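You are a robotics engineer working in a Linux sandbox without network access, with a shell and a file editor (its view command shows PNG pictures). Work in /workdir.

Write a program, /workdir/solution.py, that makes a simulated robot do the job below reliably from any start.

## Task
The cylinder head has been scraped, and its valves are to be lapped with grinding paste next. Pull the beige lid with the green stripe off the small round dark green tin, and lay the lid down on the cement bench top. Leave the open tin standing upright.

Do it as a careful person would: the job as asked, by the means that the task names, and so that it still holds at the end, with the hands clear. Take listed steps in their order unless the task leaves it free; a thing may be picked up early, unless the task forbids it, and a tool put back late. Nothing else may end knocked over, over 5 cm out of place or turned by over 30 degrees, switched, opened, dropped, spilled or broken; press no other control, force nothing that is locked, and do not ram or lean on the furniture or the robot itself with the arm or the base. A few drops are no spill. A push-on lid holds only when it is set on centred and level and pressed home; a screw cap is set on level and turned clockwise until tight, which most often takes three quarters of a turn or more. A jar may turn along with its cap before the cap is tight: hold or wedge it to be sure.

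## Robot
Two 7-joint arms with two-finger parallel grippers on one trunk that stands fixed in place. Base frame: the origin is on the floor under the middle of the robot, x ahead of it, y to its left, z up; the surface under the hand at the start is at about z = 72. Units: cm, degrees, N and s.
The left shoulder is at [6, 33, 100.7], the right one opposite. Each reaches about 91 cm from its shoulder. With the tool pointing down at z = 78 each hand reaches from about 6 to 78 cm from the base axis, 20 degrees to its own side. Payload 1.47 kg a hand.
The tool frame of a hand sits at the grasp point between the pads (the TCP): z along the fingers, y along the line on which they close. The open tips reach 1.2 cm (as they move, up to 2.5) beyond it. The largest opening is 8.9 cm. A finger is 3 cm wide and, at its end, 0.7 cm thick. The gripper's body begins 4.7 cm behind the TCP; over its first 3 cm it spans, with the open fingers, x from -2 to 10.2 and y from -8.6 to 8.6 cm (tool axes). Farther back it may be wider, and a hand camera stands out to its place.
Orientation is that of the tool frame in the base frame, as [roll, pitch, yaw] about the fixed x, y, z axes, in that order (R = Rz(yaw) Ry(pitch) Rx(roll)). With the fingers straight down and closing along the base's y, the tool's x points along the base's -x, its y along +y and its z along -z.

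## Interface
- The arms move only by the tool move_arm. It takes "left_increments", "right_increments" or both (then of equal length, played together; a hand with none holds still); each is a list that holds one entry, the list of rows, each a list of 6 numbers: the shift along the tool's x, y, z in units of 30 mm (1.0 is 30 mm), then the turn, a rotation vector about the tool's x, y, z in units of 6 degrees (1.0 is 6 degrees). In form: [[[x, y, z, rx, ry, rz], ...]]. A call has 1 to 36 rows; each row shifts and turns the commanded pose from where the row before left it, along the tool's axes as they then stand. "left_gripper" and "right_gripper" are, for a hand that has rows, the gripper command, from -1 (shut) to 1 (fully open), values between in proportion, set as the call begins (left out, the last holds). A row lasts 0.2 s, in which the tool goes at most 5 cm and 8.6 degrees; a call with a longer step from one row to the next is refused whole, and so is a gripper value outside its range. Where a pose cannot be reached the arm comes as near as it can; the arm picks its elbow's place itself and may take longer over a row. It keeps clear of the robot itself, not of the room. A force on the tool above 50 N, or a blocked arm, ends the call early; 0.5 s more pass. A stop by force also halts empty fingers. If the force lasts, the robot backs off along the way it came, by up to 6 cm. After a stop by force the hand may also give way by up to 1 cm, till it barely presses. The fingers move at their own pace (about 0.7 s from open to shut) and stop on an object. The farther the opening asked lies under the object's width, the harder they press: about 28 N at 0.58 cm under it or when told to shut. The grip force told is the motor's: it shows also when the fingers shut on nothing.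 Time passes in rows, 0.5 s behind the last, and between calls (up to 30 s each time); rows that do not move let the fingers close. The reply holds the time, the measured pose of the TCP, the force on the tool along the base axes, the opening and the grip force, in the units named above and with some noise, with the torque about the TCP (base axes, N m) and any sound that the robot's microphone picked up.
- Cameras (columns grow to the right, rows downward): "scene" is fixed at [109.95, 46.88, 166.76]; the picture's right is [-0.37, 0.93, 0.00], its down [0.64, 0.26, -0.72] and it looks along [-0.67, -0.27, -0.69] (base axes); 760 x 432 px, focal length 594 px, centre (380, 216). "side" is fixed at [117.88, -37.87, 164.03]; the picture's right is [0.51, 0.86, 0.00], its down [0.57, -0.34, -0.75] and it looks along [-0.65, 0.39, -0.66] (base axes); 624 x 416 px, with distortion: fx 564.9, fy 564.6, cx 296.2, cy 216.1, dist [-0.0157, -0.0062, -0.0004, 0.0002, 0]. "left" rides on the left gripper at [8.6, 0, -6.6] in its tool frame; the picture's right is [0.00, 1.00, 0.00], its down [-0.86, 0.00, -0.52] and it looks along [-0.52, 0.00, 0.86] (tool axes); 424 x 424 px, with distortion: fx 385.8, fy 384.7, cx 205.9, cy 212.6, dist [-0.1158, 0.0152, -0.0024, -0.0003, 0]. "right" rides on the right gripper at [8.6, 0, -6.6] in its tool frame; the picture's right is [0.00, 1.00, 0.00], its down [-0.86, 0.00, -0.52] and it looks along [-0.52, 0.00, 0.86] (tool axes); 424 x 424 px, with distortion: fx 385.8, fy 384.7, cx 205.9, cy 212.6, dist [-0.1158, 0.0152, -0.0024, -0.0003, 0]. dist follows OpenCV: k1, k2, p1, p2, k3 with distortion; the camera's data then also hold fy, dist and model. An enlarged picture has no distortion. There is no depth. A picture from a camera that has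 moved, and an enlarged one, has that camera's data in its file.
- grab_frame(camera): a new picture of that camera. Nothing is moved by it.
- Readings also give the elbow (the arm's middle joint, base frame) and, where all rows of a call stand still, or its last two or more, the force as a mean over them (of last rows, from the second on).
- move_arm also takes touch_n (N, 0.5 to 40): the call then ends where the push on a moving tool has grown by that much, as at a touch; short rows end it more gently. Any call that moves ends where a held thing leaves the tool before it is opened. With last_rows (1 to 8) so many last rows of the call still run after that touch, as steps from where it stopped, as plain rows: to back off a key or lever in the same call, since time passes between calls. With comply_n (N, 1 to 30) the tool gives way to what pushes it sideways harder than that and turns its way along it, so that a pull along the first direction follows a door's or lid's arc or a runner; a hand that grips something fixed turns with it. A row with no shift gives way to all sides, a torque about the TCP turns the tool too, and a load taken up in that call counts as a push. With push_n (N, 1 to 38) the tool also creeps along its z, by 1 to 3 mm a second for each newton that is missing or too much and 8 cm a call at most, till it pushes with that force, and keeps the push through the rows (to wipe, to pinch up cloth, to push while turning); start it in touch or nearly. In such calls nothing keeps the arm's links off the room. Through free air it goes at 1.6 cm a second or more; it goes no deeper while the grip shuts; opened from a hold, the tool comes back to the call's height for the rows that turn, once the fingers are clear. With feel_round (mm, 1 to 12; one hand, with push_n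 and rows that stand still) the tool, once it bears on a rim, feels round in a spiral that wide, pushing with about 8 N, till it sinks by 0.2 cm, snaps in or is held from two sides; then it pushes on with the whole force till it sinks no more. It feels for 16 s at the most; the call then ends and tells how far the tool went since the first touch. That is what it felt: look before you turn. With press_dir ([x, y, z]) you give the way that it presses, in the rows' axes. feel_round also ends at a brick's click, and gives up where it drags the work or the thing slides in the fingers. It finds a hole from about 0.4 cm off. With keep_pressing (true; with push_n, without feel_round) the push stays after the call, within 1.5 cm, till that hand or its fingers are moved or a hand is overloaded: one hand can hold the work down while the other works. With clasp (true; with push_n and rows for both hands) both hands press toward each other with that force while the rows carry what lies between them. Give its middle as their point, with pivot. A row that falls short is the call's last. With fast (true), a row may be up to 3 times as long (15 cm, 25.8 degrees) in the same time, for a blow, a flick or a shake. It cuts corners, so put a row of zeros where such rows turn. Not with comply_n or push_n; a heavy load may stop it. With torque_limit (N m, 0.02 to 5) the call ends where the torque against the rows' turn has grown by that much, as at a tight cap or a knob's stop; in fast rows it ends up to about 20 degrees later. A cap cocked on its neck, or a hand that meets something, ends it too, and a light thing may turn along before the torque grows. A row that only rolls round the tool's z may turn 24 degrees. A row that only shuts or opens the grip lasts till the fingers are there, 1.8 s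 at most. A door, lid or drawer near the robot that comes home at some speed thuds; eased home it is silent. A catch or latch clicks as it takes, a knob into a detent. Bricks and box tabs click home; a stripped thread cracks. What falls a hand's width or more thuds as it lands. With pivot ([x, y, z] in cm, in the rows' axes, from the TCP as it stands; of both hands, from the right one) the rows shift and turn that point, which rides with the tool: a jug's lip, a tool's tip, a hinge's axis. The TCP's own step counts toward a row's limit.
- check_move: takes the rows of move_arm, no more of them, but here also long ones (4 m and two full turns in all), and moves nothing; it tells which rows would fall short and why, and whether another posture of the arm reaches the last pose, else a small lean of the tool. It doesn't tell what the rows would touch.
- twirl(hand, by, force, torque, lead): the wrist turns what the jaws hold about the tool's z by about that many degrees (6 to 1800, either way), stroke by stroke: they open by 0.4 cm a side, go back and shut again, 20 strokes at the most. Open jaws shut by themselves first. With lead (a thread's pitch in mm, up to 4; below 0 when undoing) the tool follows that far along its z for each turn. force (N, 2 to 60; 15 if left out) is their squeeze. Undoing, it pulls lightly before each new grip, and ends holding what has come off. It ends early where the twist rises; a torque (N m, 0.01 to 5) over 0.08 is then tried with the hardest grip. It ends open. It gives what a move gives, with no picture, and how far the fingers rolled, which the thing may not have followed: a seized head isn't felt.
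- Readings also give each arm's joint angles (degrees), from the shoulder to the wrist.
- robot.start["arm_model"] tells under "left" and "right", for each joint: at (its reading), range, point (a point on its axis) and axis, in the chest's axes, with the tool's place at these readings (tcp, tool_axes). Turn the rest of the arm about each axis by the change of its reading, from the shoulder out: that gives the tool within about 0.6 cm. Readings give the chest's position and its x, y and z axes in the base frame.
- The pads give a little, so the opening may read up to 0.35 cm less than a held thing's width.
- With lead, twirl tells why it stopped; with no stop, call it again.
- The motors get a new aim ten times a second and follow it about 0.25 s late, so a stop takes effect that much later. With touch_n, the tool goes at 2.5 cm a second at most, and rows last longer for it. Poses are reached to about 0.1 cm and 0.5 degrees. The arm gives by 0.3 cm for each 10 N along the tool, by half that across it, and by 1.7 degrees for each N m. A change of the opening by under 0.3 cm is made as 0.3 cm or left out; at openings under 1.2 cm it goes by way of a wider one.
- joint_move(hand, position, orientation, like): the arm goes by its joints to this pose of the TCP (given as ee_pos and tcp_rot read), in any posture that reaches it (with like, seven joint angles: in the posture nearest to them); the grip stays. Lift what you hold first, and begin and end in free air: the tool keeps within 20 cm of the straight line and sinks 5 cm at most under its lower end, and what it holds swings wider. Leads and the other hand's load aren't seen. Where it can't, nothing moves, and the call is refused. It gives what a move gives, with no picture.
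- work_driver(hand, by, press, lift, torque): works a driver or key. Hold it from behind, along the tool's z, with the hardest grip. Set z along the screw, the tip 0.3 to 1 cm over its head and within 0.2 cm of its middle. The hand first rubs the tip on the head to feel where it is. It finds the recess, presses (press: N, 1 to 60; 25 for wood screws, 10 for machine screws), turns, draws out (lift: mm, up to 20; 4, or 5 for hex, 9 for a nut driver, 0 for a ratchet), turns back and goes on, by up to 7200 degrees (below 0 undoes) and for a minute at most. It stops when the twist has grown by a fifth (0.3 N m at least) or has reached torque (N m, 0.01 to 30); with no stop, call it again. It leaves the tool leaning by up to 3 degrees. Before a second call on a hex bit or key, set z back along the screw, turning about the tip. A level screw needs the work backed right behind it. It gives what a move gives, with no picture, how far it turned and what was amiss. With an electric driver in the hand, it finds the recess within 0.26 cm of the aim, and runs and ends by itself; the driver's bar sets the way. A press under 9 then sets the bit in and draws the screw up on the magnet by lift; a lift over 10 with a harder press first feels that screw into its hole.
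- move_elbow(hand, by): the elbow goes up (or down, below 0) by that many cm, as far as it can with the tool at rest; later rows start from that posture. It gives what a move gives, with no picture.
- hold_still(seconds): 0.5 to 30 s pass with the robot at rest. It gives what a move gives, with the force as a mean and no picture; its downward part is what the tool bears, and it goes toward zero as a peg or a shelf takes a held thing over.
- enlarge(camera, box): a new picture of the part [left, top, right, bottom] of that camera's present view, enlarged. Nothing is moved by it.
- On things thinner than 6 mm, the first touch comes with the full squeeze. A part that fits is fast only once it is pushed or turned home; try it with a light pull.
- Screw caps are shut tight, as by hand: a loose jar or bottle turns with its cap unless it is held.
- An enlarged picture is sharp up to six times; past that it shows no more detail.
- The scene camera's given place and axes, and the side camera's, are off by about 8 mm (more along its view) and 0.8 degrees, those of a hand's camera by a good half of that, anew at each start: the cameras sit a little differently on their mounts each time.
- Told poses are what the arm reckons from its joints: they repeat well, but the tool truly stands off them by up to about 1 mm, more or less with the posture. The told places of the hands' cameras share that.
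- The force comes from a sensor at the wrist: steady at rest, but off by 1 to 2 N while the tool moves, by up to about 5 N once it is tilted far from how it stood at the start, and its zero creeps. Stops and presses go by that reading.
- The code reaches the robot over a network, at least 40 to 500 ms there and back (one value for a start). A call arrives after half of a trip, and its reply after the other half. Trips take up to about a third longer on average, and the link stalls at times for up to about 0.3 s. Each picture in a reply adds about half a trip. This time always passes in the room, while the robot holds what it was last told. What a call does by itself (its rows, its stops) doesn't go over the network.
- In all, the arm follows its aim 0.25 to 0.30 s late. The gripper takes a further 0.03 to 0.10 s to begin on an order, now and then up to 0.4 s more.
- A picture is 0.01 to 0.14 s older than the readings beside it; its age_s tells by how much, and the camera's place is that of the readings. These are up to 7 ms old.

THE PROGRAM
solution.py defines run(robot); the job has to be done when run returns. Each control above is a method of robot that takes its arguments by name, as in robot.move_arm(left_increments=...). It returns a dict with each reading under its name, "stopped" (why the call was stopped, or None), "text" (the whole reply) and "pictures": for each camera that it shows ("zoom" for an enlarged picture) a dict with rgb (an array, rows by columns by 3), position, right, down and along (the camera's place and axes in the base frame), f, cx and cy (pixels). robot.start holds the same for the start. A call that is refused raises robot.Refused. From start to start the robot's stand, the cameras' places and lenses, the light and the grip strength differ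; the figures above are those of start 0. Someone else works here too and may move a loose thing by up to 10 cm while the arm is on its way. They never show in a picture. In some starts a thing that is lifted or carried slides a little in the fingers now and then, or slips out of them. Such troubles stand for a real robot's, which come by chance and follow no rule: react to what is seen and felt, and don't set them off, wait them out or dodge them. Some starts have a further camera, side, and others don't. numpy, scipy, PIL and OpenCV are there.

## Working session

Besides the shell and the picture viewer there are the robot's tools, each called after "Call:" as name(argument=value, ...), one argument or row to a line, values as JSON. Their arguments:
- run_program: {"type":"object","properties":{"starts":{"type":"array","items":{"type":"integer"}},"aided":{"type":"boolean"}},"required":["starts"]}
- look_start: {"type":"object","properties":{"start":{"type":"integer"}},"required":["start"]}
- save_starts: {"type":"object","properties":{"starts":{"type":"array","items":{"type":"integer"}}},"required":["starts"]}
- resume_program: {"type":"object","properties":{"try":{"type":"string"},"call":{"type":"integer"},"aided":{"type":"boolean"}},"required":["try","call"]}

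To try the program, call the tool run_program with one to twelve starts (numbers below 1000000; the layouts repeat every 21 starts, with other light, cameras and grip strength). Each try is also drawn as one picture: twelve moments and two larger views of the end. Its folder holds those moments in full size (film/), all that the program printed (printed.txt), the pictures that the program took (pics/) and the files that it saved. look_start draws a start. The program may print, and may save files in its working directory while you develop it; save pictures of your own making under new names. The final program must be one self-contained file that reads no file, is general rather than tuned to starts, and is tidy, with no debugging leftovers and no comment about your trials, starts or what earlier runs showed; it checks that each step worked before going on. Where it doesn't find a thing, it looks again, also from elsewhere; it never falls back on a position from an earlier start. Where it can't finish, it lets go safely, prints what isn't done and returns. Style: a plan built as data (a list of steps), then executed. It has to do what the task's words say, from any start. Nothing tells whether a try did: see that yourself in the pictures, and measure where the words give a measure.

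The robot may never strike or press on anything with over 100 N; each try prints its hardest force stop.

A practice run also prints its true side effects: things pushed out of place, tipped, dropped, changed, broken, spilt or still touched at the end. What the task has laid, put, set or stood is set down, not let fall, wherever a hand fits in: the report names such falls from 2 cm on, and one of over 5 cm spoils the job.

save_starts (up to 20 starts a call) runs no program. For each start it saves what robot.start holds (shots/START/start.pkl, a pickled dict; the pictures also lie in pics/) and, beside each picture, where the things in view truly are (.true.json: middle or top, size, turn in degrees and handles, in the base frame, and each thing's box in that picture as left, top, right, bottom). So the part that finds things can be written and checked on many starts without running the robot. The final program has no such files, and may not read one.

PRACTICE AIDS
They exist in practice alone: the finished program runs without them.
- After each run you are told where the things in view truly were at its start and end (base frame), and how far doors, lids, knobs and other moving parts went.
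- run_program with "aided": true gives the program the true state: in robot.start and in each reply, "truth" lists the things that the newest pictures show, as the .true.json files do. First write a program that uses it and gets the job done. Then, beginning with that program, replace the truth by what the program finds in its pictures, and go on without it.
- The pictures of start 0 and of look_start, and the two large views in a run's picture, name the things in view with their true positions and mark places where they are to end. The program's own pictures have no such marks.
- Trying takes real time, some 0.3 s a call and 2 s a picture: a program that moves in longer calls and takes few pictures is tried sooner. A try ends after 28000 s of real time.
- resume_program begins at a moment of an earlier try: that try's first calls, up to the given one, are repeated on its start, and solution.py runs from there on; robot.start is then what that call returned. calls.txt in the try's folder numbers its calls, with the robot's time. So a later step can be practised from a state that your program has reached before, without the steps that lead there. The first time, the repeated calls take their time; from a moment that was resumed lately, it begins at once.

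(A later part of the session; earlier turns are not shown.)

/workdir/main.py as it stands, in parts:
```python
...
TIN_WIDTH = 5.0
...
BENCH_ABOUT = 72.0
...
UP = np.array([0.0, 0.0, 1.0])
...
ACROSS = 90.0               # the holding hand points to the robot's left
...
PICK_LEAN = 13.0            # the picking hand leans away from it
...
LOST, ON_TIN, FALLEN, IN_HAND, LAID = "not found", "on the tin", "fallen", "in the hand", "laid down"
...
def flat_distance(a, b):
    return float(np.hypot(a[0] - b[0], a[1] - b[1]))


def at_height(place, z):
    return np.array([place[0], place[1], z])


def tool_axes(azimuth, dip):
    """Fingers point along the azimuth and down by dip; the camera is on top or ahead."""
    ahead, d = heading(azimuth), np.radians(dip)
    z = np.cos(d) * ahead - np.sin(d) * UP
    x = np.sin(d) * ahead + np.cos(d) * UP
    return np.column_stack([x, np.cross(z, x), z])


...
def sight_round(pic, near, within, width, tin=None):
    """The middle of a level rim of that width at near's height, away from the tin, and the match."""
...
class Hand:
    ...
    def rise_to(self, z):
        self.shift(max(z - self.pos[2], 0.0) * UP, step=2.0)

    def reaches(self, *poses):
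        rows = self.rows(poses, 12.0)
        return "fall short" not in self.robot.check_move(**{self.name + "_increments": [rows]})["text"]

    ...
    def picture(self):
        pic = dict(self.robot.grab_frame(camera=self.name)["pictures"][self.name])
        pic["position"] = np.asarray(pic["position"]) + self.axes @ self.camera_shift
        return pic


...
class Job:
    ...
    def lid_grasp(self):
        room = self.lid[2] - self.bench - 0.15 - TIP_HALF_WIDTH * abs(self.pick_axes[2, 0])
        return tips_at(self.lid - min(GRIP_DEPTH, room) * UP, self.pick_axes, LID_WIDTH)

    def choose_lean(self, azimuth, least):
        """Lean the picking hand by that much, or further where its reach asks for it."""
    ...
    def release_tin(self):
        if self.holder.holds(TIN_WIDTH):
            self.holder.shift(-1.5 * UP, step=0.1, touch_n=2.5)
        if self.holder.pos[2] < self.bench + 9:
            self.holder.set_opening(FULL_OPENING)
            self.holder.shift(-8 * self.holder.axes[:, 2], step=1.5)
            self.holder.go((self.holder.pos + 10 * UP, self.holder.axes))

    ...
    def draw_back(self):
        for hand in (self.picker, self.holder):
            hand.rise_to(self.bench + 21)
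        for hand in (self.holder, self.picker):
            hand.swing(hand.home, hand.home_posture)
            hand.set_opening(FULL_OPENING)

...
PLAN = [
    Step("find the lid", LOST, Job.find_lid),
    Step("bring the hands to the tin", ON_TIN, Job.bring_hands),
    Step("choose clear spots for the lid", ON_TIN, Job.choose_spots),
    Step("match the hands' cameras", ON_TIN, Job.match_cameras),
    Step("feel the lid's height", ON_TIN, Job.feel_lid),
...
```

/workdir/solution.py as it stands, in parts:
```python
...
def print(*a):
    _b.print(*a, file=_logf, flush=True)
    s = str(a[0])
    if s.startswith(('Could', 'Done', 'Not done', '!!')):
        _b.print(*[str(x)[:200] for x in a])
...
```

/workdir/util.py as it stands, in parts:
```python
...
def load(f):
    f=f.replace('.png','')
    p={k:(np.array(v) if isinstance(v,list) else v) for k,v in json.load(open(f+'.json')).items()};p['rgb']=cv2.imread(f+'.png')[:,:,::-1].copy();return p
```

```bash
cd /workdir && wc -l main.py && cat main.py
```

```text
684 main.py
"""Pull the lid off the grinding paste tin and lay it on the bench.

The right hand holds the tin from the side while the left hand takes the lid from above.
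Units: cm, degrees, N; base frame.
"""
from collections import namedtuple

import cv2
import numpy as np
from scipy.ndimage import map_coordinates
from scipy.optimize import minimize
from scipy.spatial.transform import Rotation

# The tin and its lid.
TIN_WIDTH = 5.0
TIN_HEIGHT = 6.3            # with the lid on
MOUTH_HEIGHT = 5.8
LID_WIDTH = 5.3
LID_DEPTH = 0.9
FACE_RADIUS = 2.57          # the lid's printed face
STRIPE_HALF = 1.0
BENCH_ABOUT = 72.0

# The robot.
FULL_OPENING = 8.9
TIP_REACH = ([0.0, 3.1, 5.3, 6.7, 8.9], [2.42, 2.47, 2.22, 1.95, 1.22])   # opening -> tips beyond the TCP
TIP_HALF_WIDTH = 1.5
SHOULDER = {"left": np.array([6.0, 33.0]), "right": np.array([6.0, -33.0])}
EASY_REACH = 66.0
HOLD_POSTURE = [45, 30, -30, 125, 120, 80, -150]    # right arm, wrist riding high over the bench
PICK_POSTURE = [35, 20, 0, 105, 0, 55, 22]          # left arm, fingers down, camera ahead
UP = np.array([0.0, 0.0, 1.0])

# The grips.
ACROSS = 90.0               # the holding hand points to the robot's left
HOLD_DIP = 21.0             # and down by this much
HOLD_HEIGHT = 3.1           # its TCP over the bench
HOLD_BACK = 0.7             # and short of the tin's axis
PICK_LEAN = 13.0            # the picking hand leans away from it
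GRIP_DEPTH = 0.9            # its tips under the lid's top
CARRY_LIFT = 1.6
MOST_PULL = 42.0
LOOK_HEIGHT = 29.0

GOOD_MATCH = 0.46           # of an outline with a picture's edges, from 0 to 1
ATTEMPTS = 5

# What is known of the lid.
LOST, ON_TIN, FALLEN, IN_HAND, LAID = "not found", "on the tin", "fallen", "in the hand", "laid down"


class StepFailed(Exception):
    """A step did not have the effect that it was meant to have."""


def heading(angle):
    return np.array([np.cos(np.radians(angle)), np.sin(np.radians(angle)), 0.0])


def bearing(origin, target):
    return float(np.degrees(np.arctan2(target[1] - origin[1], target[0] - origin[0])))


def flat_distance(a, b):
    return float(np.hypot(a[0] - b[0], a[1] - b[1]))


def at_height(place, z):
    return np.array([place[0], place[1], z])


def tool_axes(azimuth, dip):
    """Fingers point along the azimuth and down by dip; the camera is on top or ahead."""
    ahead, d = heading(azimuth), np.radians(dip)
    z = np.cos(d) * ahead - np.sin(d) * UP
    x = np.sin(d) * ahead + np.cos(d) * UP
    return np.column_stack([x, np.cross(z, x), z])


AHEAD = heading(ACROSS)
HOLD_AXES = tool_axes(ACROSS, HOLD_DIP)
LOOK_AXES = tool_axes(-180, 90)


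def pick_posture(azimuth):
    return PICK_POSTURE[:6] + [PICK_POSTURE[6] + azimuth]


def tips_at(place, axes, opening):
    """The pose that brings the middle of the fingertips to a place."""
    return place - np.interp(opening, *TIP_REACH) * axes[:, 2], axes


# ---------------------------------------------------------------- pictures

def project(pic, points):
    """Pixel columns and rows of base-frame points, and which of them are in view."""
    d = points - pic["position"]
    depth = d @ pic["along"]
    ahead = depth > 1.0
    depth = np.where(ahead, depth, 1.0)
    x, y = d @ pic["right"] / depth, d @ pic["down"] / depth
    r2 = x * x + y * y
    if pic.get("dist") is not None:
        k1, k2, p1, p2, k3 = pic["dist"]
        gain = 1 + r2 * (k1 + r2 * (k2 + r2 * k3))
        x, y = (x * gain + 2 * p1 * x * y + p2 * (r2 + 2 * x * x),
                y * gain + p1 * (r2 + 2 * y * y) + 2 * p2 * x * y)
    u = pic["f"] * x + pic["cx"] - 0.5
    v = (pic.get("fy") or pic["f"]) * y + pic["cy"] - 0.5
    rows, cols = pic["rgb"].shape[:2]
    return u, v, ahead & (r2 < 1.2) & (u >= 0) & (v >= 0) & (u <= cols - 1) & (v <= rows - 1)


class PlanView:
    """A picture redrawn as seen from straight above, for the level plane through centre."""

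    def __init__(self, pic, centre, half, cell):
        n = int(round(half / cell))
        steps = np.arange(-n, n + 1) * cell
        self.cell, self.z = cell, centre[2]
        self.x, self.y = np.meshgrid(centre[0] + steps, centre[1] + steps)
        u, v, self.seen = project(pic, np.dstack([self.x, self.y, np.full_like(self.x, self.z)]))
        rgb = pic["rgb"].astype(np.float32)
        pixels_per_cell = cell * pic["f"] / np.linalg.norm(centre - pic["position"])
        if pixels_per_cell > 1.5:
            rgb = cv2.GaussianBlur(rgb, (0, 0), 0.35 * pixels_per_cell)
        self.rgb = cv2.remap(rgb, u.astype(np.float32), v.astype(np.float32), cv2.INTER_LINEAR,
                             borderMode=cv2.BORDER_REPLICATE)

    def edges(self, blur, soft):
        """Brightness gradients, levelled so that light and shade count alike."""
        level = cv2.GaussianBlur(np.log(0.6 * self.rgb[..., 0] + 0.4 * self.rgb[..., 1] + 10), (0, 0), blur)
        gx, gy = cv2.Sobel(level, cv2.CV_32F, 1, 0) / 8, cv2.Sobel(level, cv2.CV_32F, 0, 1) / 8
        scale = (self.seen / (np.hypot(gx, gy) + soft)).astype(np.float32)
        return gx * scale, gy * scale

    def sample(self, field, points):
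        return map_coordinates(field, [(points[:, 1] - self.y[0, 0]) / self.cell,
                                       (points[:, 0] - self.x[0, 0]) / self.cell], order=1)

    def around(self, place, radius):
        return np.hypot(self.x - place[0], self.y - place[1]) <= radius

    def peak(self, scores):
        """The cell with the highest score, and its place."""
        cell = np.unravel_index(scores.argmax(), scores.shape)
        return cell, np.array([self.x[cell], self.y[cell], self.z])


def unit_ring(turns=1):
    angles = turns * np.linspace(0, 2 * np.pi, 120, endpoint=False)
    return np.column_stack([np.cos(angles), np.sin(angles)])


def lid_outline(turn, radius):
    """The lid's rim and the stripe's borders: points, and the way that it gets lighter there."""
    ring, half = unit_ring(), STRIPE_HALF / FACE_RADIUS
    beige, green = ring[np.abs(ring[:, 1]) > half + 0.04], ring[np.abs(ring[:, 1]) < half - 0.06]
    along = np.linspace(-1, 1, 24) * (np.sqrt(1 - half ** 2) - 0.06)
    sides = np.repeat([1.0, -1.0], len(along))
    rot = np.array([[np.cos(turn), np.sin(turn)], [-np.sin(turn), np.cos(turn)]])
    rim = np.vstack([beige, green]), np.vstack([-beige, 0.5 * green])
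    stripe = np.column_stack([np.tile(along, 2), half * sides]), np.column_stack([0 * sides, sides])
    return [(radius * points @ rot, normals @ rot) for points, normals in (rim, stripe)]


def outline_match(view, edges, points, normals):
    """How well the edges follow an outline, for every place of it in the view."""
    n = int(np.abs(points).max() / view.cell) + 2
    index, part = np.divmod(points / view.cell + n, 1.0)
    index = index.astype(int)
    total = 0
    for axis in (0, 1):
        kernel = np.zeros((2 * n + 1, 2 * n + 1), np.float32)
        for dx, dy in ((0, 0), (0, 1), (1, 0), (1, 1)):
            weight = np.abs(1 - dx - part[:, 0]) * np.abs(1 - dy - part[:, 1]) / len(points)
            np.add.at(kernel, (index[:, 1] + dy, index[:, 0] + dx), weight * normals[:, axis])
        total = total + cv2.filter2D(edges[axis], -1, kernel, borderType=cv2.BORDER_CONSTANT)
    return np.maximum(total, 0)


def ring_scores(view, radius, blur):
    """For every cell how well a circle round it is followed by edges, light or dark."""
    gx, gy = view.edges(blur, 0.018)
    return outline_match(view, (gx * gx - gy * gy, 2 * gx * gy), radius * unit_ring(), unit_ring(2))


def lid_scores(view, radii):
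    """For every cell the best match of the striped lid, with its turn and radius."""
    edges, scores, shapes = view.edges(0.8, 0.04), [], []
    for radius in radii:
        ring = ring_scores(view, radius, 0.8)       # in shade the lid may be darker than the bench
        for turn in np.arange(18) * np.pi / 18:
            rim, stripe = (outline_match(view, edges, *part) for part in lid_outline(turn, radius))
            scores.append(np.sqrt(stripe * (rim + ring) / 2))
            shapes.append((turn, radius))
    return np.max(scores, 0), np.array(shapes)[np.argmax(scores, 0)]


def sight_lid(pic, near, within):
    """The middle of the lid's top in a close picture (range from its size) and the match."""
    view = PlanView(pic, near, within + 4, 0.2)
    scores, shapes = lid_scores(view, FACE_RADIUS * np.array([0.88, 0.94, 1.0, 1.06, 1.12]))
    cell, place = view.peak(scores * view.around(near, within))
    fit = np.array([*place[:2], *shapes[cell]])
    fine = PlanView(pic, place, 4, 0.04)
    for blur, soft in ((3.0, 0.03), (1.3, 0.08)):
        gx, gy = fine.edges(blur, soft)

        def mismatch(p):
            return -sum((fine.sample(gx, p[:2] + points) * normals[:, 0]
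                         + fine.sample(gy, p[:2] + points) * normals[:, 1]).clip(0).mean()
                        for points, normals in lid_outline(p[2], p[3]))

        simplex = np.vstack([fit, fit + np.diag([0.1, 0.1, 0.05, 0.06])])
        fit = minimize(mismatch, fit, method="Nelder-Mead",
                       options={"initial_simplex": simplex, "xatol": 0.003, "fatol": 1e-3}).x
    ray = at_height(fit, near[2]) - pic["position"]
    return pic["position"] + ray * FACE_RADIUS / fit[3], float(scores[cell])


def sight_round(pic, near, within, width, tin=None):
    """The middle of a level rim of that width at near's height, away from the tin, and the match."""
    view = PlanView(pic, near, within + 4, 0.1)
    scores = np.max([ring_scores(view, part * width / 2, 1.0) for part in (0.9, 0.94, 0.98, 1.02)], 0)
    scores *= view.around(near, within)
    for height in np.linspace(0, MOUTH_HEIGHT, 7) if tin is not None else ():
        ray = tin + height * UP - pic["position"]
        scores *= ~view.around(pic["position"] + ray * (near[2] - pic["position"][2]) / ray[2], 2.5)
    cell, place = view.peak(scores)
    return place, float(scores[cell])


def likely_places(pics, height):
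    """Places where the pictures, taken together, best show the lid."""
    middle = np.array([55.0, 0.0, height])
    total = 0
    for pic in pics:
        view = PlanView(pic, middle, 45, 0.25)
        clear = np.maximum(lid_scores(view, [FACE_RADIUS])[0] - 0.35, 0) ** 2
        spread = cv2.dilate(clear, cv2.getStructuringElement(cv2.MORPH_ELLIPSE, (33, 33)))
        total = total + spread + 0.3 * clear * 100 / np.linalg.norm(pic["position"] - middle)
    places = []
    while len(places) < 3 and total.max() > 0.01:
        places.append(view.peak(total)[1])
        total = total * ~view.around(places[-1], 9)
    return places


def clear_spots(pics, tin):
    """Places on the bench beside the tin's foot, those with most room for lid and hand first."""
    views = [PlanView(pic, tin, 32, 0.25) for pic in pics]
    marks = [cv2.dilate(((np.hypot(*view.edges(1.0, 0.05)) > 0.5) | ~view.seen).astype(np.uint8), np.ones((9, 9)))
             for view in views]
    view = views[0]
    clutter = np.min(marks, 0) * ~view.around(tin, 4.5)

    def crowding(spot):
        fingers, camera = view.around(spot, 5.5), view.around(spot + 9 * AHEAD, 5.0)
        return clutter[fingers].mean() + clutter[camera].mean() + 0.01 * flat_distance(spot, tin)

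    fan = [(9, angle) for angle in (0, -25, 25, -50, 50)] + [(13, angle) for angle in range(-75, 76, 25)]
    return sorted((tin + out * heading(ACROSS + angle) for out, angle in fan), key=crowding)


# ---------------------------------------------------------------- hands

class Hand:
    """One arm with its gripper and camera; readings are shared between both hands."""

    def __init__(self, robot, name, readings):
        self.robot, self.name, self.readings = robot, name, readings
        self.camera_shift = np.zeros(3)     # true place of the camera less the told one, tool axes
        self.side = np.sign(SHOULDER[name][1])
        self.home = self.pos, self.axes
        self.home_posture = [float(angle) for angle in readings[name + "_joint angles"]]

    @property
    def pos(self):
        return np.array(self.readings[self.name + "_ee_pos"], float)

    @property
    def axes(self):
        return Rotation.from_euler("xyz", self.readings[self.name + "_tcp_rot"], degrees=True).as_matrix()

    @property
    def width(self):
        return float(self.readings[self.name + "_width"])

    @property
    def force(self):
        return np.array(self.readings[self.name + "_contact_force"], float)

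    @property
    def lowest(self):
        """Height of the fingertips' lower corner."""
        x, _, z = self.axes[2]
        return self.pos[2] + np.interp(self.width, *TIP_REACH) * z - TIP_HALF_WIDTH * abs(x)

    def holds(self, width):
        return abs(self.width - width) < 0.45 and self.readings[self.name + "_gripper_force"] > 8

    def rows(self, poses, step):
        pos, axes, rows = self.pos, self.axes, []
        for goal, goal_axes in poses:
            turn = Rotation.from_matrix(axes.T @ goal_axes).as_rotvec(degrees=True)
            n = int(max(np.linalg.norm(goal - pos) / step, np.linalg.norm(turn) / 8.0)) + 1
            for _ in range(n):
                rows.append([*(axes.T @ (goal - pos) / n / 3.0).tolist(), *(turn / n / 6.0).tolist()])
                axes = axes @ Rotation.from_rotvec(turn / n, degrees=True).as_matrix()
            pos = goal
        return rows

    def play(self, rows, opening=None, **options):
        """Run the rows; returns why they were stopped, or None."""
        if opening is not None:
            options[self.name + "_gripper"] = float(np.clip(2 * opening / FULL_OPENING - 1, -1, 1))
        for first in range(0, len(rows), 36):
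            reply = self.robot.move_arm(**{self.name + "_increments": [rows[first:first + 36]]}, **options)
            self.readings.update(reply)
            if reply["stopped"]:
                return reply["stopped"]
        return None

    def move(self, *poses, step=3.0, **options):
        return self.play(self.rows(poses, step), **options)

    def shift(self, by, **options):
        return self.move((self.pos + by, self.axes), **options)

    def go(self, *poses, **options):
        """A move that has to arrive."""
        stopped = self.move(*poses, **options)
        miss = np.linalg.norm(self.pos - poses[-1][0])
        if stopped or miss > 0.7:
            raise StepFailed(f"the {self.name} hand ended {miss:.1f} cm off its goal ({stopped or 'not stopped'})")

    def swing(self, pose, posture):
        """A move by the joints through free air; where no way is found, by a higher place."""
        orientation = Rotation.from_matrix(pose[1]).as_euler("xyz", degrees=True).tolist()
        for rise in (0, 5, 10):
            try:
                reply = self.robot.joint_move(hand=self.name, position=(pose[0] + rise * UP).tolist(),
                                              orientation=orientation, like=posture)
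            except self.robot.Refused:
                continue
            self.readings.update(reply)
< truncated lines 351-373 >
...       pic["position"] = np.asarray(pic["position"]) + self.axes @ self.camera_shift
        return pic


# ---------------------------------------------------------------- the job

class Job:
    def __init__(self, robot):
        self.robot = robot
        self.readings = dict(robot.start)
        self.picker = Hand(robot, "left", self.readings)
        self.holder = Hand(robot, "right", self.readings)
        self.state = LOST
        self.bench = BENCH_ABOUT
        self.lid = None             # middle of the lid's top
        self.tin = None             # middle of the tin's foot, once it has been held
        self.pick_axes = None
        self.unloaded = None        # the picking hand's force reading before it grips
        self.spots = []             # where the lid may be laid, best first
        self.clues = []             # linear conditions on the two cameras' shifts

    # ---- looking

    def see_lid(self, hand, near, within=13.0):
        """Where that hand's camera shows the lid's top, or None. On the bench it may lie face down."""
        pic = hand.picture()
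        place, match = sight_lid(pic, near, within)
        print("   see", hand.name, place.round(2), round(match, 2))  # DEV
        if match > GOOD_MATCH and abs(place[2] - near[2]) < 2.5:
            return place
        if near[2] < self.bench + TIN_HEIGHT / 2:
            place, match = sight_round(pic, near, within, LID_WIDTH, self.tin)
            print("   round", hand.name, place.round(2), round(match, 2))  # DEV
            if match > GOOD_MATCH:
                return place
        return None

    def follow_lid(self, *hands, drift=12.0):
        """Bring the lid's place up to date from the first of these hands' cameras that shows it."""
        for hand in hands:
            place = self.see_lid(hand, self.lid, drift + 1.5)
            if place is not None and flat_distance(place, self.lid) < drift:
                self.lid = at_height(place, self.lid[2])
                return
        raise StepFailed("the lid is no longer seen where it was")

    def places_to_search(self, heights):
        if self.lid is not None:
            yield self.lid
        pics = [self.robot.grab_frame(camera=name)["pictures"][name] for name in self.robot.start["pictures"]]
        for height in heights:
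            yield from likely_places(pics, height)
        yield from ((x, y) for y in (0, 22, -22) for x in (56, 44, 68))

    def lookouts(self, place):
        """Each hand in turn, the nearer first, brought to look down at the place from its own side."""
        for hand in sorted((self.picker, self.holder), key=lambda hand: -hand.side * place[1]):
            y = hand.side * max(hand.side * place[1], 11)
            hand.move((hand.within_reach(np.array([place[0] - 8, y, self.bench + LOOK_HEIGHT])), LOOK_AXES))
            yield hand

    def all_views(self, place):
        """The hands as they stand, and then from elsewhere."""
        yield from (self.picker, self.holder)
        self.draw_back()
        yield from self.lookouts(place)

    def add_clue(self, matrix, misfit):
        """Refit the cameras' shifts, given that matrix @ (their change) should equal misfit."""
        if np.linalg.norm(misfit) > 3.5:
            raise StepFailed("the sightings of the lid disagree")
        shifts = np.concatenate([self.picker.camera_shift, self.holder.camera_shift])
        self.clues.append((matrix, misfit + matrix @ shifts))
        a, b = (np.concatenate(part) for part in zip(*self.clues))
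        shifts = np.linalg.solve(a.T @ a + 0.04 * np.eye(6), a.T @ b)
        self.picker.camera_shift, self.holder.camera_shift = shifts[:3], shifts[3:]
        print("   shifts", shifts.round(2))  # DEV

    def compare_cameras(self):
        from_above, from_side = self.see_lid(self.picker, self.lid), self.see_lid(self.holder, self.lid)
        if from_above is not None and from_side is not None:
            self.add_clue(np.hstack([self.picker.axes, -self.holder.axes]), from_side - from_above)

    # ---- gripping

    def lid_grasp(self):
        room = self.lid[2] - self.bench - 0.15 - TIP_HALF_WIDTH * abs(self.pick_axes[2, 0])
        return tips_at(self.lid - min(GRIP_DEPTH, room) * UP, self.pick_axes, LID_WIDTH)

    def choose_lean(self, azimuth, least):
        """Lean the picking hand by that much, or further where its reach asks for it."""
        for lean in (least, least + 9, least + 18):
            self.pick_axes = tool_axes(azimuth, 90 + lean)
            grasp, axes = self.lid_grasp()
            if self.picker.reaches((grasp + 6 * UP, axes), (grasp, axes)):
                return
        raise StepFailed("the left hand does not reach the lid")

    # ---- steps

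    def find_lid(self):
        heights = {ON_TIN: self.bench + TIN_HEIGHT}
        if self.tin is not None:
            heights[FALLEN] = self.bench + LID_DEPTH
        for place in self.places_to_search(heights.values()):
            for hand in self.lookouts(place):
                for state, height in heights.items():
                    seen = self.see_lid(hand, at_height(place, height))
                    if seen is not None:
                        self.lid, self.state = at_height(seen, height), state
                        return
        raise StepFailed("no picture shows the lid")

    def bring_hands(self):
        aside = np.array([self.lid[0] - 8, max(self.lid[1], 0) + 14, self.bench + LOOK_HEIGHT])
        self.picker.swing((self.picker.within_reach(aside), LOOK_AXES), pick_posture(-180))
        self.holder.swing((self.lid - 13 * AHEAD + 11 * UP, HOLD_AXES), HOLD_POSTURE)
        self.follow_lid(self.holder, self.picker)

    def choose_spots(self):
        self.spots = clear_spots([self.holder.picture(), self.picker.picture()], at_height(self.lid, self.bench))
        print("   spots", np.round(self.spots[:3], 1).tolist())  # DEV

    def match_cameras(self):
        """Both hands sight the lid, the left one turned two ways, which tells how their cameras sit."""
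        over = self.picker.within_reach(self.lid + 13 * UP)
        self.holder.go((self.lid - 13 * AHEAD + 4 * UP, HOLD_AXES))
        self.picker.go((over, LOOK_AXES))
        self.compare_cameras()
        self.picker.swing((over, tool_axes(ACROSS, 90 + PICK_LEAN)), pick_posture(ACROSS))
        self.compare_cameras()
        self.follow_lid(self.picker, self.holder, drift=2.5)

    def feel_lid(self):
        seen = self.see_lid(self.holder, self.lid, 3.0)
        self.choose_lean(ACROSS, PICK_LEAN)
        self.picker.go(tips_at(self.lid + 3.5 * UP, self.pick_axes, 2.0), opening=2.0)
        self.follow_lid(self.holder, self.picker, drift=1.5)
        touched = self.picker.shift(-5.5 * UP, step=0.3, touch_n=3)
        height = self.picker.lowest - 0.1
        self.picker.go(tips_at(self.lid + 7 * UP, self.pick_axes, 2.0))
        if not touched or abs(height - self.lid[2]) > 1.8:
            raise StepFailed("the fingers did not meet the lid")
        if seen is not None:
            self.add_clue(np.hstack([np.zeros(3), self.holder.axes[2]])[None], np.array([height - seen[2]]))
        self.lid[2] = height
        if self.tin is None:
            self.bench = height - TIN_HEIGHT
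        print("   height", height)  # DEV

    def hold_tin(self):
        for back in (7.0, 3.5, 0.0):
            self.follow_lid(self.holder, self.picker, drift=1.5)
            grasp = at_height(self.lid - HOLD_BACK * AHEAD, self.bench + HOLD_HEIGHT)
            self.holder.go((grasp - back * HOLD_AXES[:, 2], HOLD_AXES), step=1.0, touch_n=6)
        self.holder.set_opening(0.0)
        if not self.holder.holds(TIN_WIDTH):
            raise StepFailed("the right hand does not hold the tin")
        self.follow_lid(self.holder, self.picker, drift=2.5)
        self.tin = at_height(self.holder.pos + ((self.lid - self.holder.pos) @ AHEAD) * AHEAD, self.bench)
        if flat_distance(self.lid, self.tin) < 0.6:     # the jaws centre the tin better than a picture does
            self.lid = at_height(self.tin, self.lid[2])
        print("   tin", self.tin)  # DEV

    def grip_lid(self):
        grasp, axes = self.lid_grasp()
        self.picker.go((grasp + 3 * UP, axes), opening=6.9, step=2.0, touch_n=8)
        self.picker.go((grasp, axes), step=0.5, touch_n=5)
        self.unloaded = self.picker.force
        self.picker.set_opening(0.0)
        if not self.picker.holds(LID_WIDTH):
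            raise StepFailed("the left hand does not hold the lid")

    def pull_lid(self):
        """Pull in short strokes until the lid pops off, or keeps rising without a load."""
        seat, gap = self.picker.pos[2], self.picker.pos[2] - self.holder.pos[2]
        stroke = [[*(self.picker.axes.T @ UP * 0.2 / 3.0).tolist(), 0.0, 0.0, 0.0]] * 2
        slack_strokes = 0
        for _ in range(16):
            slid = self.picker.pos[2] - self.holder.pos[2] - gap
            stopped = self.picker.play(stroke)
            load = self.unloaded[2] - self.picker.force[2]
            if stopped or not (self.picker.holds(LID_WIDTH) and self.holder.holds(TIN_WIDTH)):
                raise StepFailed("a grip gave way")
            if load > MOST_PULL:
                break
            slack_strokes = slack_strokes + 1 if load < 2.5 else 0
            if slack_strokes == 3 or (slack_strokes and "pop" in self.readings["text"]):
                self.state = IN_HAND
                self.picker.rise_to(seat + slid + CARRY_LIFT)
                return
        raise StepFailed("the lid stays on")

    def pick_up_lid(self):
        """Take a fallen lid from the bench, with the jaws closing across the line to the tin."""
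        away = bearing(self.tin, self.lid)
        azimuth = (away + 40) % 180 - 40
        self.holder.move(self.holder.home)
        self.picker.swing((self.picker.within_reach(self.lid + 18 * UP), tool_axes(azimuth, 90)),
                          pick_posture(azimuth))
        self.follow_lid(self.picker, drift=2.5)
        self.choose_lean(azimuth, 0)
        self.picker.go(tips_at(self.lid + 7 * UP, self.pick_axes, LID_WIDTH), touch_n=8)
        self.follow_lid(self.picker, drift=1.5)
        self.grip_lid()
        self.state = IN_HAND
        self.picker.shift(CARRY_LIFT * UP, step=0.5)
        self.spots = [at_height(self.lid + out * heading(away), self.bench) for out in (2.0, 0.0)]

    def lay_lid(self):
        axes, carry = self.pick_axes, self.picker.pos[2]
        for spot in self.spots:
            down = tips_at(spot, axes, LID_WIDTH)[0]
            over = at_height(down, carry)
            if not self.picker.reaches((over, axes), (down, axes)):
                continue
            blocked = self.picker.move((over, axes), (down + 1.5 * UP, axes), step=1.0, touch_n=5)
            touched = not blocked and self.picker.shift(-2.2 * UP, step=0.25, touch_n=3)
            if not self.picker.holds(LID_WIDTH):
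                raise StepFailed("the lid has slipped out of the fingers")
            if touched:
                self.picker.set_opening(6.6)
                self.lid, self.state = spot + LID_DEPTH * UP, LAID
                self.picker.rise_to(self.bench + 14)
                return
            self.picker.rise_to(carry)
        raise StepFailed("there is no free spot for the lid")

    def release_tin(self):
        if self.holder.holds(TIN_WIDTH):
            self.holder.shift(-1.5 * UP, step=0.1, touch_n=2.5)
        if self.holder.pos[2] < self.bench + 9:
            self.holder.set_opening(FULL_OPENING)
            self.holder.shift(-8 * self.holder.axes[:, 2], step=1.5)
            self.holder.go((self.holder.pos + 10 * UP, self.holder.axes))

    def confirm_lid(self):
        for hand in self.all_views(self.lid):
            place = self.see_lid(hand, self.lid)
            if place is not None and abs(place[2] - self.lid[2]) < 1.5:
                return
        self.state = LOST
        raise StepFailed("no picture shows it lying flat")

    def confirm_tin(self):
        mouth = self.tin + MOUTH_HEIGHT * UP
        for hand in self.all_views(mouth):
            place, match = sight_round(hand.picture(), mouth, 2.0, TIN_WIDTH)
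            print("   mouth", hand.name, place.round(2), round(match, 2))  # DEV
            if match > GOOD_MATCH:
                return
        raise StepFailed("no picture shows its open mouth")

    def draw_back(self):
        for hand in (self.picker, self.holder):
            hand.rise_to(self.bench + 21)
        for hand in (self.holder, self.picker):
            hand.swing(hand.home, hand.home_posture)
            hand.set_opening(FULL_OPENING)

    def let_go(self):
        """Set down whatever is held, open the hands and take them back to where they began."""
        if self.picker.holds(LID_WIDTH):
            if self.state == ON_TIN:                    # the tin hangs by its lid and goes down with it
                self.holder.set_opening(FULL_OPENING)
            self.picker.shift(-9 * UP, step=0.4, touch_n=3)
        if self.picker.width > 3:
            self.picker.set_opening(self.picker.width + 1.3)
        if self.state != LAID:
            self.state = LOST
        self.picker.rise_to(self.bench + 21)
        self.release_tin()
        self.draw_back()


# A step is carried out when the lid is in the state named. After a failure the robot lets go
# and the plan is run again from the top.
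Step = namedtuple("Step", "name when action")

PLAN = [
    Step("find the lid", LOST, Job.find_lid),
    Step("bring the hands to the tin", ON_TIN, Job.bring_hands),
    Step("choose clear spots for the lid", ON_TIN, Job.choose_spots),
    Step("match the hands' cameras", ON_TIN, Job.match_cameras),
    Step("feel the lid's height", ON_TIN, Job.feel_lid),
    Step("hold the tin", ON_TIN, Job.hold_tin),
    Step("grip the lid", ON_TIN, Job.grip_lid),
    Step("pull the lid off", ON_TIN, Job.pull_lid),
    Step("pick the fallen lid up", FALLEN, Job.pick_up_lid),
    Step("lay the lid down", IN_HAND, Job.lay_lid),
    Step("let go of the tin", LAID, Job.release_tin),
    Step("confirm that the lid lies on the bench", LAID, Job.confirm_lid),
    Step("confirm that the tin stands upright", LAID, Job.confirm_tin),
]


def run(robot):
    job = Job(robot)
    for _ in range(ATTEMPTS):
        try:
            for step in PLAN:
                if step.when == job.state:
                    print("==", step.name)  # DEV
                    step.action(job)
            print("Done: the lid lies on the bench and the open tin stands upright.")
            return
        except (StepFailed, robot.Refused) as trouble:
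            print(f"Could not {step.name}: {trouble}")
        try:
            job.let_go()
        except (StepFailed, robot.Refused) as trouble:
            print(f"Could not draw the hands back: {trouble}")
    print("Not done: " + "; ".join(left.name for left in PLAN[PLAN.index(step):]
                                   if left is step or left.when != FALLEN) + ".")
```

```bash
cd /workdir && sed -n 338,378p main.py && cat mkdev.py && cat devwrap.py && ls runs
```

```text
    def swing(self, pose, posture):
        """A move by the joints through free air; where no way is found, by a higher place."""
        orientation = Rotation.from_matrix(pose[1]).as_euler("xyz", degrees=True).tolist()
        for rise in (0, 5, 10):
            try:
                reply = self.robot.joint_move(hand=self.name, position=(pose[0] + rise * UP).tolist(),
                                              orientation=orientation, like=posture)
            except self.robot.Refused:
                continue
            self.readings.update(reply)
            if reply["stopped"]:
                raise StepFailed(reply["stopped"])
            return self.go(pose)
        raise StepFailed(f"the {self.name} arm finds no way to its goal")

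    def rise_to(self, z):
        self.shift(max(z - self.pos[2], 0.0) * UP, step=2.0)

    def reaches(self, *poses):
        rows = self.rows(poses, 12.0)
        return "fall short" not in self.robot.check_move(**{self.name + "_increments": [rows]})["text"]

    def within_reach(self, place):
        """The place, drawn in toward the shoulder where the arm would be stretched."""
        out = place[:2] - SHOULDER[self.name]
        return at_height(SHOULDER[self.name] + out * min(1.0, EASY_REACH / np.linalg.norm(out)), place[2])

    def set_opening(self, opening):
        self.play([[0.0] * 6], opening=opening)

    def picture(self):
        pic = dict(self.robot.grab_frame(camera=self.name)["pictures"][self.name])
        pic["position"] = np.asarray(pic["position"]) + self.axes @ self.camera_shift
        return pic


# ---------------------------------------------------------------- the job

class Job:
    def __init__(self, robot):
"""usage: mkdev.py '{start: (step name prefix, kind, args)}' -> solution.py with staged events (practice only)"""
import sys,pickle
cases=eval(sys.argv[1])
table={tuple(round(float(v),1) for v in pickle.load(open(f'shots/{s}/start.pkl','rb'))['left_ee_pos']):c for s,c in cases.items()}
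src=open('main.py').read()+open('devwrap.py').read()+f'''

_TABLE={table!r}
def _true(job,name):
    job.robot.grab_frame(camera='scene'); return np.array(job.robot.where[name][0],float)
def _relocate(job,dx,dy):
    h=job.picker; back=(h.pos,h.axes); w=h.width
    c=_true(job,'grinding paste tin'); goal=c+[dx,dy,0]
    ax=h.axes
    if ax[0,0]<-0.9:
        ax=tool_axes(180,90+(22 if max(c[0],goal[0])>62 else 0))
        if job.state == LOST: job.holder.move((job.holder.home[0]+[0,-14,0],job.holder.home[1]))
    p=tips_at(at_height(c,76.3),ax,5.3)[0]
    h.move((p+9*UP,ax),opening=8.9); h.move((p,ax),step=1.5); h.set_opening(0)
    h.move((p+0.6*UP,ax),(p+[dx,dy,0.6],ax),(p+[dx,dy,0.0],ax),step=1.0); h.set_opening(7.5)
    h.move((h.pos+9*UP,ax)); h.move(back,opening=w)
    if job.state == LOST: job.holder.move(job.holder.home)
    print('!! tin now',_true(job,'grinding paste tin'))
def _drop(job,du,dv,dz=0):
    h=job.picker
    h.shift(du*AHEAD+dv*heading(180)+dz*UP,step=1.0); h.set_opening(6.2); h.shift(1*UP); h.set_opening(0)
    job.picker.picture(); job.holder.picture()
    print('!! lid now',_true(job,'paste tin lid'),job.robot.where['paste tin lid'][1])
_run2=run
def run(robot):
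    key=min(_TABLE,key=lambda k:np.abs(np.array(k)-robot.start['left_ee_pos']).sum())
    before,kind,args=_TABLE[key]
    i=[k for k,s in enumerate(PLAN) if s.name.startswith(before)][0]
    done=[]
    def act(job):
        if not done:
            done.append(1); {{'move':_relocate,'drop':_drop}}[kind](job,*args)
    PLAN.insert(i,Step('staged event',PLAN[i].when,act))
    try: _run2(robot)
    finally: PLAN.pop(i)
'''
open('solution.py','w').write(src)


# ---- development logging only
import builtins as _b
_run = run
_logf = None
def print(*a):
    _b.print(*a, file=_logf, flush=True)
    s = str(a[0])
    if s.startswith(('Could', 'Done', 'Not done', '!!')):
        _b.print(*[str(x)[:200] for x in a])
class _Log:
    def __init__(s, r):
        s._r = r; s.start = r.start; s.Refused = r.Refused; s.n = 0; s.where = {}
        s._truth(r.start)
    def _truth(s, r):
        for t in r.get('truth', []) or []:
            c = t.get('centre')
            if c is None: continue
            old = s.where.get(t['name'])
            new = (c, t.get('tilt'))
            if (old is None and 'tin' in t['name']) or (old is not None and (np.abs(np.array(old[0]) - c).max() > 0.15 or abs((old[1] or 0) - (new[1] or 0)) > 2)):
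                print('      TRUE', t['name'], c, 'tilt', t.get('tilt'), 'yaw', t.get('yaw'))
                s.where[t['name']] = new
            s.where.setdefault(t['name'], new)
    def __getattr__(s, k):
        f = getattr(s._r, k)
        def g(**a):
            r = f(**a); s.n += 1
            if k in ('move_arm', 'joint_move', 'hold_still'):
                for h in ('left', 'right'):
                    if h + '_increments' in a or a.get('hand') == h or k == 'hold_still':
                        print(f"    #{s.n} t{r['t']} {h[0]}", r[h + '_ee_pos'], r[h + '_tcp_rot'], 'F', r[h + '_contact_force'], 'w', r[h + '_width'], r[h + '_gripper_force'],
                              [round(v) for v in r[h + '_joint angles']], (r['stopped'] or '')[:110], [l for l in r['text'].split('\n') if 'sound' in l or 'hear' in l] or '')
            if k == 'check_move' and 'fall short' in r['text']:
                print('    check', r['text'][:300])
            s._truth(r)
            return r
        return g
def run(robot):
    global _logf
    _logf = open('log.txt', 'w')
    _run(_Log(robot))
003_start0
004_start0
005_start0
006_start1
007_start0
007_start1
007_start10
007_start11
007_start2
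007_start3
007_start4
007_start5
007_start6
007_start7
007_start8
007_start9
008_start12
008_start13
008_start14
008_start15
008_start16
008_start17
008_start18
008_start19
008_start20
008_start21
008_start5
008_start8
009_start0
009_start1
009_start2
009_start3
009_start4
009_start6
010_start0
010_start22
010_start23
010_start24
010_start25
010_start27
010_start28
010_start33
011_start0
011_start1
011_start10
011_start22
011_start23
011_start25
011_start3
011_start8
```

```bash
cd /workdir && cp main.py main_v3.py && python - <<'E'
s=open('main.py').read()
def rep(a,b):
    global s
    assert s.count(a)==1,(a,s.count(a))
    s=s.replace(a,b)
rep('''    def choose_lean(self, azimuth, least):
        """Lean the picking hand by that much, or further where its reach asks for it."""
        for lean in (least, least + 9, least + 18):
            self.pick_axes = tool_axes(azimuth, 90 + lean)
            grasp, axes = self.lid_grasp()
            if self.picker.reaches((grasp + 6 * UP, axes), (grasp, axes)):
                return
''','''    def choose_lean(self, azimuths, least):
        """Lean the picking hand by that much, or further and another way where its reach asks for it."""
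        for azimuth, lean in product(azimuths, (least, least + 9, least + 18)):
            self.pick_axes = tool_axes(azimuth, 90 + lean)
            grasp, axes = self.lid_grasp()
            if self.picker.reaches((grasp + 6 * UP, axes), (grasp, axes)):
                return
''')
rep("from collections import namedtuple\n","from collections import namedtuple\nfrom itertools import product\n")
rep("self.choose_lean(ACROSS, PICK_LEAN)","self.choose_lean([ACROSS], PICK_LEAN)")
rep('''        self.choose_lean(azimuth, 0)
''','''        clear_of_tin = flat_distance(self.tin, self.lid) > 7.5
        self.choose_lean([azimuth, min(azimuth + 45, 150)] if clear_of_tin else [azimuth], 0)
''')
rep('''        self.state = LOST
        self.bench = BENCH_ABOUT
''','''        self.state = LOST
        self.opened = False
        self.bench = BENCH_ABOUT
''')
rep('''                        self.lid, self.state = at_height(seen, height), state
''','''                        self.lid, self.state, self.opened = at_height(seen, height), state, state == FALLEN
''')
rep('''                self.state = IN_HAND
                self.picker.rise_to(seat''','''                self.state, self.opened = IN_HAND, True
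                self.picker.rise_to(seat''')
rep('''            place, match = sight_round(hand.picture(), mouth, 2.0, TIN_WIDTH)
            print("   mouth", hand.name, place.round(2), round(match, 2))  # DEV
''','''            _, match = sight_round(hand.picture(), mouth, 2.0, TIN_WIDTH)
            print("   mouth", hand.name, _.round(2), round(match, 2))  # DEV
''')
rep('''        self.release_tin()
        self.draw_back()

''','''        self.release_tin()
        self.draw_back()

    def unfinished(self):
        parts = [("pull the lid off the tin", self.opened),
                 ("lay the lid on the bench", self.state == LAID),
                 ("make sure that the open tin stands upright", False)]
        return [part for part, done in parts if not done]

''')
rep('''    print("Not done: " + "; ".join(left.name for left in PLAN[PLAN.index(step):]
                                   if left is step or left.when != FALLEN) + ".")''','''    print("Not done: " + "; ".join(job.unfinished()) + ".")''')
open('main.py','w').write(s)
E
grep -v '# DEV' main.py > solution.py && python -m py_compile solution.py && (python -m pyflakes solution.py 2>&1 | head); python - <<'E'
import json
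for t in json.load(open('/workdir/shots/0/pics/000_scene.true.json')) if False else []: pass
import glob
f=sorted(glob.glob('/workdir/shots/0/**/*scene*.true.json',recursive=True))
print(f)
d=json.load(open(f[0]))
for t in (d if isinstance(d,list) else d.get('things',d)): print(t)
E
tail -c 200 solution.py
```

```text
python3.13: No module named pyflakes
['/workdir/shots/0/pics/000_scene.true.json']
{'name': 'grinding paste tin', 'centre': [51.0, 1.0, 74.9], 'size': [5.0, 5.0, 5.8], 'yaw': -90.0, 'tilt': 0, 'foot_top_z': [72.0, 77.8], 'box': [268, 304, 296, 331]}
{'name': 'cement bench top', 'top': [53.0, 1.0, 72.0], 'size': [112.0, 44.0], 'yaw': -90.0}
{'name': 'small exhaust valve', 'centre': [41.9, -19.0, 72.7], 'size': [2.4, 2.4, 7.8], 'yaw': -90.0, 'tilt': 83, 'foot_top_z': [71.1, 74.4], 'box': [208, 248, 234, 275]}
{'name': 'large intake valve', 'centre': [41.9, 21.0, 72.8], 'size': [2.8, 2.8, 7.8], 'yaw': -90.0, 'tilt': 82, 'foot_top_z': [70.9, 74.7], 'box': [380, 300, 402, 332]}
{'name': 'paste tin lid', 'centre': [51.0, 1.0, 77.9], 'size': [5.5, 5.3, 0.9], 'yaw': -90.0, 'tilt': 0, 'foot_top_z': [77.4, 78.3], 'box': [266, 290, 294, 314]}
{'name': 'cylinder head', 'centre': [62.5, 37.5, 77.0], 'size': [17.8, 21.5, 10.0], 'yaw': -90.0, 'tilt': 0, 'foot_top_z': [72.0, 82.0], 'box': [382, 346, 510, 432]}
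{'name': 'lapping stick', 'centre': [67.0, -29.1, 72.9], 'size': [2.1, 2.1, 18.0], 'yaw': -90.0, 'tilt': 91, 'foot_top_z': [71.3, 74.4], 'box': [80, 295, 141, 363]}
{'name': 'T-handle scraper', 'centre': [88.2, 4.9, 91.4], 'size': [20.6, 10.0, 1.2], 'yaw': 177.0, 'tilt': 1, 'foot_top_z': [90.6, 92.2], 'box': [160, 385, 222, 432]}
{'name': 'small rag', 'centre': [84.8, -25.4, 89.8], 'corners': [[90.9, -28.4, 90.9], [89.0, -20.5, 90.1], [78.7, -22.3, 89.1], [80.9, -29.7, 87.7]], 'top_z': 91.6, 'own_corners': [[78.7, -22.3, 89.1], [80.9, -29.7, 87.7], [90.9, -28.4, 90.9], [89.0, -20.5, 90.1]], 'lies_open': 0.79, 'box': [0, 336, 57, 397]}
         job.let_go()
        except (StepFailed, robot.Refused) as trouble:
            print(f"Could not draw the hands back: {trouble}")
    print("Not done: " + "; ".join(job.unfinished()) + ".")
```

```bash
cd /workdir && python - <<'E'
import json
for s in range(0,24):
    d=json.load(open(f'/workdir/shots/{s}/pics/000_scene.true.json'))
    d={t['name']:t for t in (d if isinstance(d,list) else d.get('things',d))}
    b=d.get('cement bench top',{})
    print(s,d['grinding paste tin']['centre'],b.get('top'),b.get('size'))
E
grep -h spots runs/011_*/log.txt | head -20; ls runs/011_start22
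```

```text
0 [51.0, 1.0, 74.9] [53.0, 1.0, 72.0] [112.0, 44.0]
1 [61.0, 1.0, 74.9] [63.0, 1.0, 72.0] [112.0, 44.0]
2 [56.0, 1.0, 74.9] [58.0, 1.0, 72.0] [112.0, 44.0]
3 [51.0, 1.0, 74.9] [53.0, 1.0, 72.0] [112.0, 44.0]
4 [61.0, 1.0, 74.9] [63.0, 1.0, 72.0] [112.0, 44.0]
5 [56.0, 1.0, 74.9] [58.0, 1.0, 72.0] [112.0, 44.0]
6 [51.0, 1.0, 74.9] [53.0, 1.0, 72.0] [112.0, 44.0]
7 [61.0, 1.0, 74.9] [63.0, 1.0, 72.0] [112.0, 44.0]
8 [56.0, 1.0, 74.9] [58.0, 1.0, 72.0] [112.0, 44.0]
9 [61.0, 1.0, 74.9] [63.0, 1.0, 72.0] [112.0, 44.0]
10 [56.0, 1.0, 74.9] [58.0, 1.0, 72.0] [112.0, 44.0]
11 [61.0, 1.0, 74.9] [63.0, 1.0, 72.0] [112.0, 44.0]
12 [56.0, 1.0, 74.9] [58.0, 1.0, 72.0] [112.0, 44.0]
13 [61.0, 1.0, 74.9] [63.0, 1.0, 72.0] [112.0, 44.0]
14 [56.0, 1.0, 74.9] [58.0, 1.0, 72.0] [112.0, 44.0]
15 [61.0, 1.0, 74.9] [63.0, 1.0, 72.0] [112.0, 44.0]
16 [56.0, 1.0, 74.9] [58.0, 1.0, 72.0] [112.0, 44.0]
17 [56.0, 1.0, 74.9] [58.0, 1.0, 72.0] [112.0, 44.0]
18 [56.0, 1.0, 74.9] [58.0, 1.0, 72.0] [112.0, 44.0]
19 [56.0, 1.0, 74.9] [58.0, 1.0, 72.0] [112.0, 44.0]
20 [56.0, 1.0, 74.9] [58.0, 1.0, 72.0] [112.0, 44.0]
21 [51.0, 1.0, 74.9] [53.0, 1.0, 72.0] [112.0, 44.0]
22 [61.0, 1.0, 74.9] [63.0, 1.0, 72.0] [112.0, 44.0]
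23 [56.0, 1.0, 74.9] [58.0, 1.0, 72.0] [112.0, 44.0]
== choose clear spots for the lid
   spots [[58.1, -3.5, 72.0], [55.0, -1.1, 72.0], [51.2, -0.2, 72.0]]
== choose clear spots for the lid
   spots [[65.5, 9.0, 72.0], [68.6, 6.6, 72.0], [74.2, 4.2, 72.0]]
== choose clear spots for the lid
   spots [[64.9, 9.2, 72.0], [68.0, 6.8, 72.0], [71.1, 9.4, 72.0]]
== choose clear spots for the lid
   spots [[63.1, 6.2, 72.0], [66.2, 8.8, 72.0], [61.7, 12.2, 72.0]]
== choose clear spots for the lid
   spots [[62.1, 15.3, 72.0], [58.3, 14.4, 72.0], [65.9, 14.4, 72.0]]
== choose clear spots for the lid
   spots [[74.4, 9.0, 72.0], [70.6, 9.9, 72.0], [77.5, 6.7, 72.0]]
== choose clear spots for the lid
   spots [[46.9, 1.0, 72.0], [50.7, 1.9, 72.0], [54.5, 1.0, 72.0]]
== choose clear spots for the lid
   spots [[71.6, 2.0, 72.0], [74.7, -0.3, 72.0], [67.8, 2.9, 72.0]]
== choose clear spots for the lid
   spots [[54.8, 9.6, 72.0], [57.9, 7.2, 72.0], [63.6, 4.8, 72.0]]
== choose clear spots for the lid
   spots [[53.8, 8.8, 72.1], [59.4, 6.4, 72.1], [56.8, 11.4, 72.1]]
calls.txt
film
film.png
log.txt
pics
printed.txt
solution.py
```

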